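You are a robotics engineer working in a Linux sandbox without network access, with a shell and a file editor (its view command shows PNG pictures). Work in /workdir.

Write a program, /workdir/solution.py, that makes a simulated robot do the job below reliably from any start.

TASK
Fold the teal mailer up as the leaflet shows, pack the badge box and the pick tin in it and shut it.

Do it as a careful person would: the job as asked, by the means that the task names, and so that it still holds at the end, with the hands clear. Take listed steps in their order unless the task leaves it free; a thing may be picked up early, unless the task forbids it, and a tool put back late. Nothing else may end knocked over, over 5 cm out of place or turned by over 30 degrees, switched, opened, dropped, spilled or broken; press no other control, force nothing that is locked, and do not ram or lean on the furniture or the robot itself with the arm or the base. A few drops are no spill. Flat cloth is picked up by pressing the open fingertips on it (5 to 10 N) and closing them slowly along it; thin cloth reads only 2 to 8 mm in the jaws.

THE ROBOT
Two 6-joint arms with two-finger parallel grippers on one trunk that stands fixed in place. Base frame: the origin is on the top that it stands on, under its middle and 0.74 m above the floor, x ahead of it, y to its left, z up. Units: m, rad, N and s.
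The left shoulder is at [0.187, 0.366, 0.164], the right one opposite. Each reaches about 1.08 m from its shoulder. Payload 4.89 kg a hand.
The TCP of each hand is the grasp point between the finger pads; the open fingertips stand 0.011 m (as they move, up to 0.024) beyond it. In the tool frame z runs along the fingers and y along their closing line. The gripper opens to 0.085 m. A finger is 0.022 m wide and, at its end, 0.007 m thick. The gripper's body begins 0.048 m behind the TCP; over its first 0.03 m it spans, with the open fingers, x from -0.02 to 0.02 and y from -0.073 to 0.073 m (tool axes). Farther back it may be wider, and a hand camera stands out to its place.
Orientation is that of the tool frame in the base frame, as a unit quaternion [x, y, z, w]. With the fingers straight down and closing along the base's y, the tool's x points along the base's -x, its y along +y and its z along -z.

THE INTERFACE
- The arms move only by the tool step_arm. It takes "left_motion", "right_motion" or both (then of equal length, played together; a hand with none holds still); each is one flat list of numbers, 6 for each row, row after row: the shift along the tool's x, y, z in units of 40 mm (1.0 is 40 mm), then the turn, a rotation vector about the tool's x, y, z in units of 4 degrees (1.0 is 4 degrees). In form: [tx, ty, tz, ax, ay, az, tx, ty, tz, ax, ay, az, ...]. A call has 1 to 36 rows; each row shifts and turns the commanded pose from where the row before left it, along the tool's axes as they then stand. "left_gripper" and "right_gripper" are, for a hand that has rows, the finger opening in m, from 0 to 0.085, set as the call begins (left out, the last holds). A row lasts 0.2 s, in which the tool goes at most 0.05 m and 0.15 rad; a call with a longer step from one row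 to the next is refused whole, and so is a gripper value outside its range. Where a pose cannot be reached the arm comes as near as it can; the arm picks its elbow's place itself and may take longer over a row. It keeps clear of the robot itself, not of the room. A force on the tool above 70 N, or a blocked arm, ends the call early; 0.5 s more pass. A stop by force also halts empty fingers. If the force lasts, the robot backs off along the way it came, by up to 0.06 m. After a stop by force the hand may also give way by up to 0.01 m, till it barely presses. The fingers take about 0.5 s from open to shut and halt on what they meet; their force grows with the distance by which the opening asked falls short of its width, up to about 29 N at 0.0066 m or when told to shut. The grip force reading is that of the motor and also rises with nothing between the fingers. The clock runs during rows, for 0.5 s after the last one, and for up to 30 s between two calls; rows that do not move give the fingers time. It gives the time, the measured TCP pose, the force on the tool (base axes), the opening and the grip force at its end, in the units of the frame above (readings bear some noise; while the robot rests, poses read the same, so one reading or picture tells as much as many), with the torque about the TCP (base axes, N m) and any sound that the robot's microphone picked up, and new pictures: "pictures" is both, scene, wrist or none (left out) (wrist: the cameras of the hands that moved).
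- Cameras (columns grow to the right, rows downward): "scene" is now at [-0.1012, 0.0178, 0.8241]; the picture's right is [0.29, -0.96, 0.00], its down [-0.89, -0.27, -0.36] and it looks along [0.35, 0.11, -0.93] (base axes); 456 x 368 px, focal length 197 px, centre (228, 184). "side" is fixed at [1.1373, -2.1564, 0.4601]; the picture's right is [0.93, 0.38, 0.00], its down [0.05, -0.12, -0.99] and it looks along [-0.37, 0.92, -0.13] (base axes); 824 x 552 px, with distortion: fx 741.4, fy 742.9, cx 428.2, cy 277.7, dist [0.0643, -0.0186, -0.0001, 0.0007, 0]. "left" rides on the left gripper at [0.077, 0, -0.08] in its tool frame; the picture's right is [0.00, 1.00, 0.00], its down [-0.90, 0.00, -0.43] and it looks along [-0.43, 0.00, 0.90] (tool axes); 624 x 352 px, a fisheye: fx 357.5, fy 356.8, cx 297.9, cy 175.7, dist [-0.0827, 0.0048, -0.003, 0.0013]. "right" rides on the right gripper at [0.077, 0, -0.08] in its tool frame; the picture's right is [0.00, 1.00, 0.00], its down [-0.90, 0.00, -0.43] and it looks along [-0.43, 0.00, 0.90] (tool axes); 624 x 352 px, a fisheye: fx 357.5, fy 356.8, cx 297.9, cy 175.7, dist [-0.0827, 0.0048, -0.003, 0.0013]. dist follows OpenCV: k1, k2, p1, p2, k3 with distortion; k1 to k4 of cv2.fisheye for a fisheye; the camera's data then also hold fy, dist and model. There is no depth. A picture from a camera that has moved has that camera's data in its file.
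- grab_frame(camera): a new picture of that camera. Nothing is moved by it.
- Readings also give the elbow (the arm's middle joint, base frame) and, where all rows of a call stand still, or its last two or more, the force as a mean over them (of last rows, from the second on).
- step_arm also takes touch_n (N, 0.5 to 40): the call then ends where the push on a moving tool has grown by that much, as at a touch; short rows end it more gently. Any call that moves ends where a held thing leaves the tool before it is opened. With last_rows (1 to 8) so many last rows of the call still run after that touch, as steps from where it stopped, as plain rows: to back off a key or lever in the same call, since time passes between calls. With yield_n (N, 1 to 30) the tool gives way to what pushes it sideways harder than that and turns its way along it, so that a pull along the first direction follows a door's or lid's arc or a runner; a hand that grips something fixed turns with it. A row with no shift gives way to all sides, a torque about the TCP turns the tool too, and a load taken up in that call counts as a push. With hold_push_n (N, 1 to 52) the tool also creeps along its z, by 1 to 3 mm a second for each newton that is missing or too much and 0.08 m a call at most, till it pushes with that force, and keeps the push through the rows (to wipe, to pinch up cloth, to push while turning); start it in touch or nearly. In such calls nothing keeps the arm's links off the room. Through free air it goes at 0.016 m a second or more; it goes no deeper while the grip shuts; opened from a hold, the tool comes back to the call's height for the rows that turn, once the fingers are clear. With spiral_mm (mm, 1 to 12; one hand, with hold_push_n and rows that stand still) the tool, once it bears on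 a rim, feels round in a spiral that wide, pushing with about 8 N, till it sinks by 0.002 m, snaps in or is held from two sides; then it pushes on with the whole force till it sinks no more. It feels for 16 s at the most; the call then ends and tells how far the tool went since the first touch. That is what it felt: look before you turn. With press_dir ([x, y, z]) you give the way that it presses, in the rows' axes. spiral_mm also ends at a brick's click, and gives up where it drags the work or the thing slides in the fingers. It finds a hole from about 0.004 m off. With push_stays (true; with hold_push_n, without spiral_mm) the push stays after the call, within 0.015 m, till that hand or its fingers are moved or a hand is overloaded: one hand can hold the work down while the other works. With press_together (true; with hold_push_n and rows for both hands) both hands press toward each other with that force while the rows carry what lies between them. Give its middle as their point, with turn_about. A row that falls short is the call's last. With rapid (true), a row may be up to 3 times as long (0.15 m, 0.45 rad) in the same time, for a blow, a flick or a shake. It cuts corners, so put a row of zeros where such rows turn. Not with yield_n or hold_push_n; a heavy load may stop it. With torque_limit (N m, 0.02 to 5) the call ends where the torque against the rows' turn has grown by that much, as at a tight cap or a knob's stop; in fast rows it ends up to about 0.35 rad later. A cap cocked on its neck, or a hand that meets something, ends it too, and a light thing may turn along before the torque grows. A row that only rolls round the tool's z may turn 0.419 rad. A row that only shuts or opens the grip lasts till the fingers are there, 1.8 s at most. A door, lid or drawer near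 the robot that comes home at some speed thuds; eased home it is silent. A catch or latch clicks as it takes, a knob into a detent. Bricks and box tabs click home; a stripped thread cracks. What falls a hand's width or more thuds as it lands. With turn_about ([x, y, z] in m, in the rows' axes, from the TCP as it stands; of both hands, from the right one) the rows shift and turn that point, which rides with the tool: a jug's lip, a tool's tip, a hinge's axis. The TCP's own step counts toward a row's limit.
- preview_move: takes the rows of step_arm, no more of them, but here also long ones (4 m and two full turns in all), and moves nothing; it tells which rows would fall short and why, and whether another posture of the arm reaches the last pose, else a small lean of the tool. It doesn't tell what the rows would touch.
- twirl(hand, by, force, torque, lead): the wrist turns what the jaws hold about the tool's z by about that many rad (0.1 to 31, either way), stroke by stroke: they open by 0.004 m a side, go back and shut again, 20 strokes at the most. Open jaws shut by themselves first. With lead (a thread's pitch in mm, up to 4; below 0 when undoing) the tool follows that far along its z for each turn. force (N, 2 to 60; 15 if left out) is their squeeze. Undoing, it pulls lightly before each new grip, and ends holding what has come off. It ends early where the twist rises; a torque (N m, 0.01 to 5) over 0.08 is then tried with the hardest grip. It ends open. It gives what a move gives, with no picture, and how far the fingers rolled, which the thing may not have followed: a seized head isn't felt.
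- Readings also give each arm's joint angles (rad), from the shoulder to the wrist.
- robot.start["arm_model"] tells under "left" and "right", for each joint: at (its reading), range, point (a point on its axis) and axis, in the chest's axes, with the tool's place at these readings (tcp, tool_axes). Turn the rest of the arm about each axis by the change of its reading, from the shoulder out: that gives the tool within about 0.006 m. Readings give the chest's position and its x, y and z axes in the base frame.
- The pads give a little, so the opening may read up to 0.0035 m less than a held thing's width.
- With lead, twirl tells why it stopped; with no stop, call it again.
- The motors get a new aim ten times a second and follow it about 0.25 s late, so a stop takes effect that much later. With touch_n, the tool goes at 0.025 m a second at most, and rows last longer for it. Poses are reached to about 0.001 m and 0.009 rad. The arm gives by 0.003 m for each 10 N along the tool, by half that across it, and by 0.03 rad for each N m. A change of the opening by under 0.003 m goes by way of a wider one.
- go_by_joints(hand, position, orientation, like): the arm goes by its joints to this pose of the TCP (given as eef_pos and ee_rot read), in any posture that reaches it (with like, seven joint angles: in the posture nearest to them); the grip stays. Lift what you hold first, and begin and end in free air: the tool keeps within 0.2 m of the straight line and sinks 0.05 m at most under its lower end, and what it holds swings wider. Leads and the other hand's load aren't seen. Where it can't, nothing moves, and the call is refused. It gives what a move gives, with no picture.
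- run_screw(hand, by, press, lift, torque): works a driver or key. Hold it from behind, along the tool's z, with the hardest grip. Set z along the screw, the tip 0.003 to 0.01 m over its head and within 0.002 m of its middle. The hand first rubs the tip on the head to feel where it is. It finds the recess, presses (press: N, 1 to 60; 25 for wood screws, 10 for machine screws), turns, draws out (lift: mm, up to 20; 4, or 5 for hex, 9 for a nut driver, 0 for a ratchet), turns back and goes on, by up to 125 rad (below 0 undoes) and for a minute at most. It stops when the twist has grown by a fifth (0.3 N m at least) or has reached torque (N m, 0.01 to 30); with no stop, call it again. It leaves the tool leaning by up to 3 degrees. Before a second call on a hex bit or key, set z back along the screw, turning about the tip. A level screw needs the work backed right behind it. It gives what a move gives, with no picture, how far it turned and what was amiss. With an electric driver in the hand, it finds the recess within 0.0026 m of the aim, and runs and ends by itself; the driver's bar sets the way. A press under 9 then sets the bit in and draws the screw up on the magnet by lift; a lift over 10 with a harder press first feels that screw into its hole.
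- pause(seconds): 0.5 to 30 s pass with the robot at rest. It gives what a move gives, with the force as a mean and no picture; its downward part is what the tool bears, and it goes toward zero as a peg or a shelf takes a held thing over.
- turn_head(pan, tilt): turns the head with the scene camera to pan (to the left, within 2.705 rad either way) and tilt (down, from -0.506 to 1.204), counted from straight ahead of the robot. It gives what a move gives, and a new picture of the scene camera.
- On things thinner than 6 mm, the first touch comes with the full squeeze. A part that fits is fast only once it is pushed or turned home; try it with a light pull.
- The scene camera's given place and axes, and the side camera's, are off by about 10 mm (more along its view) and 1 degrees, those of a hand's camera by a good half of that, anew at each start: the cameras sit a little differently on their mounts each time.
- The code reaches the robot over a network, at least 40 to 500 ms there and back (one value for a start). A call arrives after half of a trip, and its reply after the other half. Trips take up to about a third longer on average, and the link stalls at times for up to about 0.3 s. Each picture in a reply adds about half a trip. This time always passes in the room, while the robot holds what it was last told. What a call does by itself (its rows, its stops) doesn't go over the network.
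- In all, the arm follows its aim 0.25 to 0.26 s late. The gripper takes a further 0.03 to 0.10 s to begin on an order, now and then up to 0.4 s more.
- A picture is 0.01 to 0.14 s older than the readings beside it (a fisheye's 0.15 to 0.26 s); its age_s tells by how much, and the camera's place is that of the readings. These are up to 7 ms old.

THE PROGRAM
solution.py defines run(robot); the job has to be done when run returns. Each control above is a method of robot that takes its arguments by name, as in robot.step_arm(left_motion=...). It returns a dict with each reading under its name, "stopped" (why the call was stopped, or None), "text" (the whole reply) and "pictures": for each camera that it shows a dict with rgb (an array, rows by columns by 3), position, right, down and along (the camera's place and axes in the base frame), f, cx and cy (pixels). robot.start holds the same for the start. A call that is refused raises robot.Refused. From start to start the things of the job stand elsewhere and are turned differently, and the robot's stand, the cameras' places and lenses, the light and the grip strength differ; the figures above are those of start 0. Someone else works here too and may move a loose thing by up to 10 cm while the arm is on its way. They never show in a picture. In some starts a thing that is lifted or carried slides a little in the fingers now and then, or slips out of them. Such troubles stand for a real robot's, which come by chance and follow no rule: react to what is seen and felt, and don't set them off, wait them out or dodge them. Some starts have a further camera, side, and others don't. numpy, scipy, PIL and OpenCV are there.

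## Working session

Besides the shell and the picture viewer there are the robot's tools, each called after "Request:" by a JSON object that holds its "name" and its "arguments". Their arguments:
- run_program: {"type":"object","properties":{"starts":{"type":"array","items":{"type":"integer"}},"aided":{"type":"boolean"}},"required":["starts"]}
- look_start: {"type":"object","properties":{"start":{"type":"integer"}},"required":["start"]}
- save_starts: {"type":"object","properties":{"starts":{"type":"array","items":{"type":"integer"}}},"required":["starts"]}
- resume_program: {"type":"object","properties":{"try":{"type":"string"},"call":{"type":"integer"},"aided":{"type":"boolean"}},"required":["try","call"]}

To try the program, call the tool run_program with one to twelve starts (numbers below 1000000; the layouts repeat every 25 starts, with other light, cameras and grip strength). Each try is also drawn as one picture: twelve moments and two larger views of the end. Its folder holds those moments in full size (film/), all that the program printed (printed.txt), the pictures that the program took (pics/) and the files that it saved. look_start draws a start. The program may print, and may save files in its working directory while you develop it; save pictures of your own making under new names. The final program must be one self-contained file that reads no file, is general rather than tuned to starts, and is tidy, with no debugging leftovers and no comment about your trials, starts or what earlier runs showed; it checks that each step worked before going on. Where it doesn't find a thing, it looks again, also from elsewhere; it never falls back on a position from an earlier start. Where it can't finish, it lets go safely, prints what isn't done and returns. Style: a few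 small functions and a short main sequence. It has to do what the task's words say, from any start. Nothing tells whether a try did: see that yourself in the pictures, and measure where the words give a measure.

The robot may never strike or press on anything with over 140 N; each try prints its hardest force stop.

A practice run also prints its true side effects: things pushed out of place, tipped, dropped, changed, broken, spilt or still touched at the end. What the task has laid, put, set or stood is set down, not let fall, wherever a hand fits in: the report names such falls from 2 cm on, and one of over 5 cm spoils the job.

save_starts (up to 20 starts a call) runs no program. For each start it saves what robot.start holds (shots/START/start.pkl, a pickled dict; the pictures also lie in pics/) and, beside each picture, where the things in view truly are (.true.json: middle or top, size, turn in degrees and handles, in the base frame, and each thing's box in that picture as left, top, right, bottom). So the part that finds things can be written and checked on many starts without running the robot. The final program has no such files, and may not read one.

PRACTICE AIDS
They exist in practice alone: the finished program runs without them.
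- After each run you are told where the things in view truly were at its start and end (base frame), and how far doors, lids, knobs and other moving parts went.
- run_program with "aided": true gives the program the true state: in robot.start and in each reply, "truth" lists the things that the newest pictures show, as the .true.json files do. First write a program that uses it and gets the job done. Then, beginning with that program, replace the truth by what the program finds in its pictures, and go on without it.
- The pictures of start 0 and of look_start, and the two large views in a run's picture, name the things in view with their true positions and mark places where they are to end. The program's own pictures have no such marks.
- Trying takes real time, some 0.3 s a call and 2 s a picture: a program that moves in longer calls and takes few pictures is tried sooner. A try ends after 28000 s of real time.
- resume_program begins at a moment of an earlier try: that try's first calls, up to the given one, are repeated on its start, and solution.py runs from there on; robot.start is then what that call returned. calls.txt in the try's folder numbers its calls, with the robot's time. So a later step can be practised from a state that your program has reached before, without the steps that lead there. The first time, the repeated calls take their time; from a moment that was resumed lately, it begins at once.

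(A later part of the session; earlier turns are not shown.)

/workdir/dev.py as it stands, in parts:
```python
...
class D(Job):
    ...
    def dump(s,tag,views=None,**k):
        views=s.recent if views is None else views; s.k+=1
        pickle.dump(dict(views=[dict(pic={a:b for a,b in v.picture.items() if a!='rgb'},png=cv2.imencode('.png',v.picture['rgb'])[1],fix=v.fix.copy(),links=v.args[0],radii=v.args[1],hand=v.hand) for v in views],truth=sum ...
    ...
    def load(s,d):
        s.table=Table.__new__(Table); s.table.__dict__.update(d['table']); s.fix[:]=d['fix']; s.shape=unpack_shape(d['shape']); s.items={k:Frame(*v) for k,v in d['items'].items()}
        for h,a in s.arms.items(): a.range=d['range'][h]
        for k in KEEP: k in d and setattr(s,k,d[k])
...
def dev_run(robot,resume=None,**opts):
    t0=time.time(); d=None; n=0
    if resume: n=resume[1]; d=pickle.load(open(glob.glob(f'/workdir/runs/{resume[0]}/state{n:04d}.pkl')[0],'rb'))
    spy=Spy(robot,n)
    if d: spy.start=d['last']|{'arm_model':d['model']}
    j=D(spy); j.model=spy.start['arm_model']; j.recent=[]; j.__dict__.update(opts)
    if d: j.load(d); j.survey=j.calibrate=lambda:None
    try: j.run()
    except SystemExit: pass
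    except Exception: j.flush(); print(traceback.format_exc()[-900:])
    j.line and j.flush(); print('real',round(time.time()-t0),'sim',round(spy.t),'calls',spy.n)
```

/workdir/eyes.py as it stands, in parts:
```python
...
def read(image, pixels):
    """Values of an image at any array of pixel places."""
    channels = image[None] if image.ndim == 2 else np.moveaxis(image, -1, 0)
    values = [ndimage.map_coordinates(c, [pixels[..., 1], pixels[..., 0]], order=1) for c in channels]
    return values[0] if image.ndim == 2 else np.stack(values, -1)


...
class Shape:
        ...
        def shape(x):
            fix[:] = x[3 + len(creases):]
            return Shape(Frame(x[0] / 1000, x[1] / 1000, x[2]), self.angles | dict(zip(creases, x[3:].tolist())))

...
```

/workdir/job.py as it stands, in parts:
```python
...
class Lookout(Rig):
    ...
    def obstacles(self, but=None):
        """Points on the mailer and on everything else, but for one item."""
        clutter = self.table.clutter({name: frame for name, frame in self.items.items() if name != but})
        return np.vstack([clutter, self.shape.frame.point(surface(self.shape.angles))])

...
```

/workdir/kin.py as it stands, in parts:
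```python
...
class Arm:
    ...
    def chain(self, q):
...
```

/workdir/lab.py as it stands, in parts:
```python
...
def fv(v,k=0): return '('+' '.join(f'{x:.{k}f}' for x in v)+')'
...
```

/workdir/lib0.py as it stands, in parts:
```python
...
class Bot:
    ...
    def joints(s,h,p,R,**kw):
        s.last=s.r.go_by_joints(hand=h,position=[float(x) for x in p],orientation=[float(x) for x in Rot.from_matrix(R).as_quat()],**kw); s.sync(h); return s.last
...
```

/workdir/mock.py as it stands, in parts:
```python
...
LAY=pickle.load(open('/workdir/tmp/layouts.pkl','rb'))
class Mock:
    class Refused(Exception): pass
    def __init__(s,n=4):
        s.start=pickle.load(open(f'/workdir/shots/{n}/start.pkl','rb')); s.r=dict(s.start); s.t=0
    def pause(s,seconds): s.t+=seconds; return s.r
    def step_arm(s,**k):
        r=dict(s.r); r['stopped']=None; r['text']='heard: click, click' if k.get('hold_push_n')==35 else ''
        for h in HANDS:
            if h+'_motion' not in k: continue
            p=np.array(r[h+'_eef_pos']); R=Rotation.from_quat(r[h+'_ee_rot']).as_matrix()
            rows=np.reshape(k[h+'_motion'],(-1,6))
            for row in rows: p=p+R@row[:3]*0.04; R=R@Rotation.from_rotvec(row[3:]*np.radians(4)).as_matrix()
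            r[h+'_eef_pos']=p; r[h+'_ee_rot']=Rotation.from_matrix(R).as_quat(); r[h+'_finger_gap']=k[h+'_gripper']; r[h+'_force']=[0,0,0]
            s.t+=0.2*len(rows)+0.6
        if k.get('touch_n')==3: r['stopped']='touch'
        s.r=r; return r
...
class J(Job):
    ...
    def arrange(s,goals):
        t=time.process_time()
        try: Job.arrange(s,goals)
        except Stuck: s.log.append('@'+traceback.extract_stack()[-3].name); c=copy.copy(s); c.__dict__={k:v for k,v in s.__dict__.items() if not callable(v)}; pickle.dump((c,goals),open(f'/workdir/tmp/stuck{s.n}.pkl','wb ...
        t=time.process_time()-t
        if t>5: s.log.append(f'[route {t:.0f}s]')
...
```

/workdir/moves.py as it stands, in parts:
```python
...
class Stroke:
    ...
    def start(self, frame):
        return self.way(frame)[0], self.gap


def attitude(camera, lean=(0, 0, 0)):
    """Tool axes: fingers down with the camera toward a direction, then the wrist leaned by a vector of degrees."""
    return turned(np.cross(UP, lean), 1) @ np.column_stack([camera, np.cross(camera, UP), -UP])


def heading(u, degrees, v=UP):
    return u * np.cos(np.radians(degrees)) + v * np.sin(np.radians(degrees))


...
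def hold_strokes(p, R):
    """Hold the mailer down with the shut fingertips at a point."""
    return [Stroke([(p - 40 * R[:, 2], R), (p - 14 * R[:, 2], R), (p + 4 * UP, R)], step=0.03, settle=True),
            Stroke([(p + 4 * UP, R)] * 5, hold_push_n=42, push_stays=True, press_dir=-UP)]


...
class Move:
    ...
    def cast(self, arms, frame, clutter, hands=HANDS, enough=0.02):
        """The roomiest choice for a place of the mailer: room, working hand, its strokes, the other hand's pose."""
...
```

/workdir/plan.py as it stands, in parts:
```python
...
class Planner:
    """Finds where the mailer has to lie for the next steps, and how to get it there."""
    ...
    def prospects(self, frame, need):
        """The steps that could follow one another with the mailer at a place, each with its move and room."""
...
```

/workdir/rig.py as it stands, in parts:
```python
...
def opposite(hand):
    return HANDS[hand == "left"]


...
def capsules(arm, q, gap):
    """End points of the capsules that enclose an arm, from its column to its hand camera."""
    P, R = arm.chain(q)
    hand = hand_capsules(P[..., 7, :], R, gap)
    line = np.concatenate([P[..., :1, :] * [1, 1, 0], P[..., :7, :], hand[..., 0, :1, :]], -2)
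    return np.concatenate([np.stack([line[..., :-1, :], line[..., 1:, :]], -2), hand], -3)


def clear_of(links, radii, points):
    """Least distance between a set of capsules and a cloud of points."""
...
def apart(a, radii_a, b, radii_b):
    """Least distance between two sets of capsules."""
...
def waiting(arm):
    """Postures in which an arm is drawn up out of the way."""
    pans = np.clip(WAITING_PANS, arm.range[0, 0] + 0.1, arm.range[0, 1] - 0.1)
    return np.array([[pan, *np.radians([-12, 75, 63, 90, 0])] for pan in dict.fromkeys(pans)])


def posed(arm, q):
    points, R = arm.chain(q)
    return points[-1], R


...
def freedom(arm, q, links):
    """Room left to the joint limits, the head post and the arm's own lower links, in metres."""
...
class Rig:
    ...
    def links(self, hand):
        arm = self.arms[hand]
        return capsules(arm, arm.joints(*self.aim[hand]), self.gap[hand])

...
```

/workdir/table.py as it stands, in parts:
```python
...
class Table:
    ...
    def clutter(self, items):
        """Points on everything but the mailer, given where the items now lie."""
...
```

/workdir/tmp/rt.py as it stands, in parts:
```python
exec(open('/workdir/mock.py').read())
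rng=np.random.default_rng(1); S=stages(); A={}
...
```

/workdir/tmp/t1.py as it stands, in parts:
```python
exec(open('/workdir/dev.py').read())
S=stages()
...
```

Request:
{"name": "run_program", "arguments": {"starts": [4,9,19], "aided": true}}

```text
start 4: the program ran to its end; ended at 1091 s after 588 calls; force stops 0; side effects: none; picture: runs/076_start4/film.png
truly, at the start (base frame, m): teal mailer middle [0.301, 0.001, 0.002], turned 112.0 degrees; badge box middle [0.221, -0.269, 0.009], turned -117.0 degrees; teal mailer inside top [0.297, 0.0, 0.003], turned 112.0 degrees; pick tin middle [0.378, 0.355, 0.008], turned -39.0 degrees; teal mailer left inner wall middle [0.369, -0.163, 0.002], turned to 0.0 degrees (shut 90.0, open 0.0); teal mailer left front ear middle [0.415, -0.063, 0.002], turned to -0.0 degrees (shut 90.0, open 0.0); teal mailer left wall top middle [0.357, -0.133, 0.002], turned to 0.0 degrees (shut 90.0, open 0.0); teal mailer left outer wall middle [0.344, -0.103, 0.002], turned to -0.0 degrees (shut 90.0, open 0.0); teal mailer left back ear middle [0.266, -0.124, 0.002], turned to 0.0 degrees (shut 90.0, open 0.0); teal mailer front wall middle [0.377, 0.033, 0.002], turned to 0.0 degrees (shut 90.0, open 0.0)
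truly, at the end (base frame, m): teal mailer middle [0.348, -0.003, 0.002], turned 80.0 degrees; badge box middle [0.355, -0.001, 0.012], turned -100.0 degrees; teal mailer inside top [0.344, -0.002, 0.003], turned 80.0 degrees; pick tin middle [0.356, -0.004, 0.028], turned -100.0 degrees; teal mailer left wall top middle [0.334, -0.082, 0.06], turned to 92.8 degrees (shut 90.0, open 0.0); teal mailer left lid wing middle [0.334, -0.071, 0.037], turned to 97.9 degrees (shut 90.0, open 0.0); teal mailer left outer wall middle [0.334, -0.085, 0.031], turned to 89.5 degrees (shut 90.0, open 0.0); teal mailer left back ear middle [0.305, -0.077, 0.03], turned to 89.4 degrees (shut 90.0, open 0.0); teal mailer left inner wall middle [0.335, -0.078, 0.031], turned to 86.5 degrees (shut 90.0, open 0.0); teal mailer left front ear middle [0.366, -0.087, 0.032], turned to 89.4 degrees (shut 90.0, open 0.0); teal mailer lid middle [0.346, -0.003, 0.058], turned to 92.9 degrees (shut 90.0, open 0.0); teal mailer front wall middle [0.402, -0.012, 0.031], turned to 84.8 degrees (shut 90.0, open 0.0); teal mailer tuck flap middle [0.396, -0.011, 0.03], turned to 86.3 degrees (shut 90.0, open 0.0); teal mailer right wall top middle [0.361, 0.076, 0.06], turned to 93.3 degrees (shut 90.0, open 0.0); teal mailer back wall middle [0.296, 0.006, 0.031], turned to 89.7 degrees (shut 90.0, open 0.0); teal mailer right front ear middle [0.393, 0.071, 0.032], turned to 89.4 degrees (shut 90.0, open 0.0)
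truly, parts that move: teal mailer left inner wall turns from 90 (shut) to 0 (open) degrees: 0 at the start, 0 to 102.5 on the way, 86.5 at the end; teal mailer left front ear turns from 90 (shut) to 0 (open) degrees: -0 at the start, -28.1 to 164.5 on the way, 89.4 at the end; teal mailer left wall top turns from 90 (shut) to 0 (open) degrees: 0 at the start, -0.8 to 93.7 on the way, 92.8 at the end; teal mailer left outer wall turns from 90 (shut) to 0 (open) degrees: -0 at the start, -0.1 to 90.5 on the way, 89.5 at the end; teal mailer left back ear turns from 90 (shut) to 0 (open) degrees: 0 at the start, -27.8 to 152.5 on the way, 89.4 at the end; teal mailer front wall turns from 90 (shut) to 0 (open) degrees: 0 at the start, 0 to 148.8 on the way, 84.8 at the end; teal mailer back wall turns from 90 (shut) to 0 (open) degrees: -0 at the start, -0.2 to 148.4 on the way, 89.7 at the end; teal mailer left lid wing turns from 90 (shut) to 0 (open) degrees: 0 at the start, 0 to 166.3 on the way, 97.9 at the end
survey 10 (0.296 -0.003 112) err(-1.3 6.1 0.1) leaflet (-0.165 0.038 93) badge(0.227 -0.269 63) pick (0.381 0.350 156) pan (-170 170) (-170 170) | cal 8 err(-0.2 -0.5 0.3) (99 99 98 98 98 97 98 98)
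53 tuck l12 -> 99% (48) err(-1.3 0.0 0.3) tuck=39
85 B r34 -> 91% (2 5 57) err(-1.3 -0.2 0.0) lid6/1 eB--2/-11 eB+-4/-11 B83/86 -> 93% (1 7 125) err(-1.2 -0.5 -0.0) lid5/1 eB--7/-11 -> 92% (0 18 160) err(-0.9 -0.3 -0.0) B=86 tuck=10
125 F r26 -> 97% (91) err(-1.7 1.6 0.3) o--4/0 F=88
160 eB- r24 NOFIT 28% (7) err(0.4 0.1 -0.0) F88/70 eB-86/80 B85/80 t-3/0 eB-=80
180 eF+ l36 -> 94% (29) err(-2.0 -0.2 0.5) eF+83/86 eF+=86
200 eF- r25 -> 83% (20) err(-1.4 0.6 -0.1) F75/78 i-4/-0 eF-=87
220 slide l94 -> 95% () err(-1.5 -1.0 0.3) lid4/0 F81/88 (0.367 -0.003 79)
236 eB+ l26 -> 82% (23) err(-1.8 -0.6 0.2) eF+79/75 F81/84 eB+=82
257 wall+ l16 -> 89% (0 3) err(-1.4 -1.3 -0.1) lid6/1 F79/83 -> 86% (36 7) err(-1.2 -1.1 0.0) lid5/1 eF-90/87 F79/83 eB-83/80 B80/83 F=83 B=83 L+
313 wall- r30 -> 92% (0 4) err(-1.1 -1.4 0.2) lid6/1 -> 88% (170 4) err(-1.6 0.2 0.3) lid4/1 -> 87% (258 2) err(-1.2 0.5 0.2) lid4/1 F=85 B=82 L-
372 pack badge l (0.222 -0.271 63) to box -> 83% () err(-1.1 0.2 0.4) lid5/1 packed 1 badge(3 -7 12 -0 0) pick (352 67 8 63 0)
409 pack pick  l (0.374 0.351 143) to box -> 83% () err(-1.1 0.2 0.4) lid5/1 packed 2 badge(3 -7 12 -0 0) pick (3 -8 28 -0 0)
434 w+ l79 -> 88% (25) err(-1.5 1.3 0.1) lid3/-1 w+=75
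457 w+ l88 -> 81% (28) err(-0.9 6.1 0.2) w+=97
480 w- r76 -> 85% (33) err(-1.0 0.6 0.3) lid3/-1 w-=81
499 w- r82 -> 75% (24) err(-0.4 8.6 0.2) F93/85 w-=98
519 bend r53 MOVED? err(-0.2 -0.1 0.0) B92/88 -> 82% (91) err(-0.2 6.8 0.0) w+101/97 lid-7/1 -> 80% (175) err(-1.1 6.0 0.2) w-101/98 lid-7/1 -> 78% (222) err(-0.2 0.8 0.3) w+101/97 lid-2/1 tuck=53
553 shut r23 -> 92% (42 0) err(-1.0 0.8 0.3) lid122/93 -> 92% (84 0) err(-1.4 0.7 0.2) lid122/93 tuck53/86 -> 91% (126 0) err(-1.0 0.8 0.4) lid122/93 tuck68/86 lid=93 tuck=86
The mailer is folded, packed and shut.
real 1824 sim 1091 calls 588

start 9: the program ran to its end; ended at 545 s after 270 calls; force stops 0; side effects: none; picture: runs/076_start9/film.png
truly, at the start (base frame, m): teal mailer middle [0.165, -0.057, 0.002], turned 65.0 degrees; badge box middle [0.203, -0.327, 0.009], turned 0.0 degrees; teal mailer inside top [0.161, -0.055, 0.003], turned 65.0 degrees; pick tin middle [0.18, 0.351, 0.008], turned 78.0 degrees; teal mailer right front ear middle [0.281, 0.002, 0.002], turned to -0.0 degrees (shut 90.0, open 0.0); teal mailer right inner wall middle [0.241, 0.105, 0.002], turned to 0.0 degrees (shut 90.0, open 0.0); teal mailer right wall top middle [0.227, 0.075, 0.002], turned to 0.0 degrees (shut 90.0, open 0.0); teal mailer right outer wall middle [0.213, 0.046, 0.002], turned to -0.0 degrees (shut 90.0, open 0.0)
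truly, at the end (base frame, m): teal mailer middle [0.217, -0.079, 0.002], turned 124.0 degrees; badge box middle [0.203, -0.327, 0.009], turned 0.0 degrees; teal mailer inside top [0.214, -0.081, 0.003], turned 124.0 degrees; pick tin middle [0.18, 0.351, 0.008], turned 78.0 degrees; teal mailer tuck flap middle [0.17, -0.111, 0.188], turned to 11.9 degrees (shut 90.0, open 0.0); teal mailer right lid wing middle [0.116, -0.034, 0.112], turned to 0.3 degrees (shut 90.0, open 0.0); teal mailer lid middle [0.168, -0.112, 0.111], turned to 1.1 degrees (shut 90.0, open 0.0); teal mailer left lid wing middle [0.221, -0.189, 0.112], turned to 0.6 degrees (shut 90.0, open 0.0); teal mailer right front ear middle [0.208, 0.039, 0.029], turned to -11.1 degrees (shut 90.0, open 0.0); teal mailer front wall middle [0.262, -0.048, 0.031], turned to 87.5 degrees (shut 90.0, open 0.0); teal mailer left front ear middle [0.323, -0.131, 0.029], turned to -11.1 degrees (shut 90.0, open 0.0); teal mailer right back ear middle [0.111, -0.027, 0.029], turned to -11.4 degrees (shut 90.0, open 0.0); teal mailer back wall middle [0.172, -0.109, 0.031], turned to 86.1 degrees (shut 90.0, open 0.0); teal mailer right outer wall middle [0.154, 0.015, 0.002], turned to 0.2 degrees (shut 90.0, open 0.0); teal mailer left back ear middle [0.226, -0.197, 0.029], turned to -11.4 degrees (shut 90.0, open 0.0); teal mailer right wall top middle [0.135, 0.042, 0.002], turned to 1.0 degrees (shut 90.0, open 0.0)
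truly, parts that move: teal mailer right front ear turns from 90 (shut) to 0 (open) degrees: -0 at the start, -28 to 0.4 on the way, -11.1 at the end; teal mailer right inner wall turns from 90 (shut) to 0 (open) degrees: 0 at the start, 0 to 1.2 on the way, 1.1 at the end; teal mailer right wall top turns from 90 (shut) to 0 (open) degrees: 0 at the start, -0.4 to 1 on the way, 1 at the end; teal mailer right outer wall turns from 90 (shut) to 0 (open) degrees: -0 at the start, -0.2 to 0.5 on the way, 0.2 at the end; teal mailer front wall turns from 90 (shut) to 0 (open) degrees: 0 at the start, 0 to 148.7 on the way, 87.5 at the end; teal mailer right back ear turns from 90 (shut) to 0 (open) degrees: 0 at the start, -28.1 to 0.3 on the way, -11.4 at the end; teal mailer back wall turns from 90 (shut) to 0 (open) degrees: -0 at the start, -0.2 to 148.6 on the way, 86.1 at the end; teal mailer left front ear turns from 90 (shut) to 0 (open) degrees: -0 at the start, -28 to 0.3 on the way, -11.1 at the end
survey 10 (0.171 -0.059 65) err(0.8 -6.6 -0.3) leaflet (-0.297 -0.020 104) badge(0.212 -0.323 -180) pick (0.188 0.351 77) pan (-170 170) (-170 170) | cal 8 err(-0.5 0.6 0.2) (98 97 87 97 96 98 98 99)
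53 slide l28 -> 98% () err(0.2 0.7 -0.1) (0.216 -0.079 125)
72 tuck r20 -> 99% (63) err(-0.0 0.5 -0.1) tuck=46
101 B r19 -> 91% (2 6 44) err(0.1 0.3 -0.0) lid8/1 eB--2/-12 eB+-1/-12 B82/87 -> 92% (6 4 113) err(0.7 0.6 -0.0) tuck9/12 w+-4/0 lid5/1 eB+-8/-12 -> 90% (4 9 157) err(0.6 0.6 -0.0) tuck9/12 w+-4/0 B=87 tuck=12
139 F r18 -> 97% (90) err(0.5 2.4 -0.0) o+-3/-0 o--5/-0 F=88
170 eB- r18 [the right hand stopped: fell short] -> 94% (30) err(0.5 2.2 -0.0) w+-4/0 o+-3/0 eB-=-11
190 eB- r18 [the right hand stopped: fell short] -> 94% (29) err(0.6 2.3 -0.1) w+-4/0 o+-3/0 eB-=-11
211 eB- r18 [the right hand stopped: fell short] -> 95% (30) err(0.5 2.2 -0.0) w+-4/0 o+-3/0 eB-=-11
230 eB- r18 [the right hand stopped: fell short] -> 94% (29) err(0.9 2.0 -0.1) w+-4/0 o+-4/0 eB-=-11
250 eB- r18 [the right hand stopped: fell short] -> 94% (29) err(0.7 2.2 -0.1) w+-4/0 o+-3/0 eB-=-11
Not done: back ear+, back ear-, front ear+, front ear- and what follows.
[the step 'back ear-' does not succeed]
real 896 sim 544 calls 270

start 19: the program ran to its end; ended at 537 s after 229 calls; force stops 0; side effects: none; picture: runs/076_start19/film.png
truly, at the start (base frame, m): teal mailer middle [0.465, -0.003, 0.002], turned 73.0 degrees; badge box middle [0.287, -0.214, 0.009], turned 129.0 degrees; teal mailer inside top [0.462, -0.002, 0.003], turned 73.0 degrees; pick tin middle [0.616, 0.456, 0.008], turned -43.0 degrees; teal mailer left front ear middle [0.512, -0.125, 0.002], turned to 0.0 degrees (shut 90.0, open 0.0); teal mailer front wall middle [0.544, -0.027, 0.002], turned to 0.0 degrees (shut 90.0, open 0.0); teal mailer left outer wall middle [0.432, -0.111, 0.002], turned to -0.0 degrees (shut 90.0, open 0.0); teal mailer right inner wall middle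 [0.518, 0.167, 0.002], turned to 0.0 degrees (shut 90.0, open 0.0); teal mailer left wall top middle [0.423, -0.143, 0.002], turned to 0.0 degrees (shut 90.0, open 0.0); teal mailer right wall top middle [0.508, 0.136, 0.002], turned to 0.0 degrees (shut 90.0, open 0.0); teal mailer left inner wall middle [0.413, -0.173, 0.002], turned to 0.0 degrees (shut 90.0, open 0.0); teal mailer right outer wall middle [0.499, 0.105, 0.002], turned to -0.0 degrees (shut 90.0, open 0.0); teal mailer right front ear middle [0.573, 0.072, 0.002], turned to 0.0 degrees (shut 90.0, open 0.0); teal mailer right back ear middle [0.419, 0.119, 0.002], turned to 0.0 degrees (shut 90.0, open 0.0); teal mailer left back ear middle [0.358, -0.078, 0.002], turned to 0.0 degrees (shut 90.0, open 0.0); teal mailer back wall middle [0.387, 0.021, 0.002], turned to -0.0 degrees (shut 90.0, open 0.0)
truly, at the end (base frame, m): teal mailer middle [0.444, -0.031, 0.002], turned 15.0 degrees; badge box middle [0.287, -0.214, 0.009], turned 129.0 degrees; teal mailer inside top [0.443, -0.027, 0.003], turned 15.0 degrees; pick tin middle [0.616, 0.456, 0.008], turned -43.0 degrees; teal mailer right back ear middle [0.529, 0.052, 0.029], turned to -12.4 degrees (shut 90.0, open 0.0); teal mailer right lid wing middle [0.52, 0.05, 0.112], turned to 0.3 degrees (shut 90.0, open 0.0); teal mailer right wall top middle [0.586, 0.005, 0.002], turned to 1.3 degrees (shut 90.0, open 0.0); teal mailer right outer wall middle [0.554, -0.003, 0.002], turned to 0.0 degrees (shut 90.0, open 0.0); teal mailer right inner wall middle [0.617, 0.014, 0.002], turned to 0.0 degrees (shut 90.0, open 0.0); teal mailer right front ear middle [0.558, -0.062, 0.029], turned to -10.7 degrees (shut 90.0, open 0.0); teal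 mailer back wall middle [0.431, 0.022, 0.031], turned to 85.7 degrees (shut 90.0, open 0.0); teal mailer lid middle [0.429, 0.026, 0.111], turned to 1.3 degrees (shut 90.0, open 0.0); teal mailer front wall middle [0.458, -0.083, 0.031], turned to 87.5 degrees (shut 90.0, open 0.0); teal mailer tuck flap middle [0.43, 0.025, 0.188], turned to 11.6 degrees (shut 90.0, open 0.0); teal mailer left lid wing middle [0.339, 0.002, 0.112], turned to 0.6 degrees (shut 90.0, open 0.0); teal mailer left back ear middle [0.33, 0.0, 0.029], turned to -12.4 degrees (shut 90.0, open 0.0)
truly, parts that move: teal mailer left front ear turns from 90 (shut) to 0 (open) degrees: 0 at the start, -27.9 to 0.5 on the way, -10.7 at the end; teal mailer front wall turns from 90 (shut) to 0 (open) degrees: 0 at the start, 0 to 148.7 on the way, 87.5 at the end; teal mailer left outer wall turns from 90 (shut) to 0 (open) degrees: -0 at the start, -0.2 to 0.1 on the way, 0 at the end; teal mailer right inner wall turns from 90 (shut) to 0 (open) degrees: 0 at the start, 0 to 0 on the way, 0 at the end; teal mailer left wall top turns from 90 (shut) to 0 (open) degrees: 0 at the start, -0.5 to 0 on the way, -0.5 at the end; teal mailer right wall top turns from 90 (shut) to 0 (open) degrees: 0 at the start, 0 to 1.3 on the way, 1.3 at the end; teal mailer left inner wall turns from 90 (shut) to 0 (open) degrees: 0 at the start, 0 to 1 on the way, 1 at the end; teal mailer right outer wall turns from 90 (shut) to 0 (open) degrees: -0 at the start, -0.1 to 0.1 on the way, 0 at the end
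survey 10 (0.467 -0.002 73) err(1.8 -0.9 -0.4) leaflet (0.195 0.250 63) badge(0.288 -0.212 129) pick (0.617 0.459 135) pan (-8 170) (-170 170) | cal 8 err(-0.3 0.0 -0.3) (99 98 98 98 99 98 99 99)
54 slide r65 -> 99% () err(-0.2 -0.1 -0.2) (0.444 -0.034 16)
72 tuck l21 -> 100% (64) err(0.2 0.2 -0.0) tuck=48
103 B l48 -> 92% (0 5 58) err(-0.2 -0.3 -0.2) lid6/1 eB--8/-12 eB+-8/-12 B84/87 -> 95% (0 8 127) err(-0.0 0.2 -0.2) -> 94% (0 17 185) err(0.0 0.0 -0.2) B=87 tuck=12
144 F r9 [the right hand slid off the card] -> 97% (56) err(0.3 -0.2 -0.0)
171 F r9 [the arms did not get to their places] -> 96% (56) err(0.0 -0.2 -0.1) lid4/1
181 F r9 [the arms did not get to their places] -> 96% (56) err(0.0 -0.3 -0.1)
191 ? r9
Not done: back ear+, back ear-, front ear+, front ear- and what follows.
[the arms did not get to their places]
real 890 sim 537 calls 229
```

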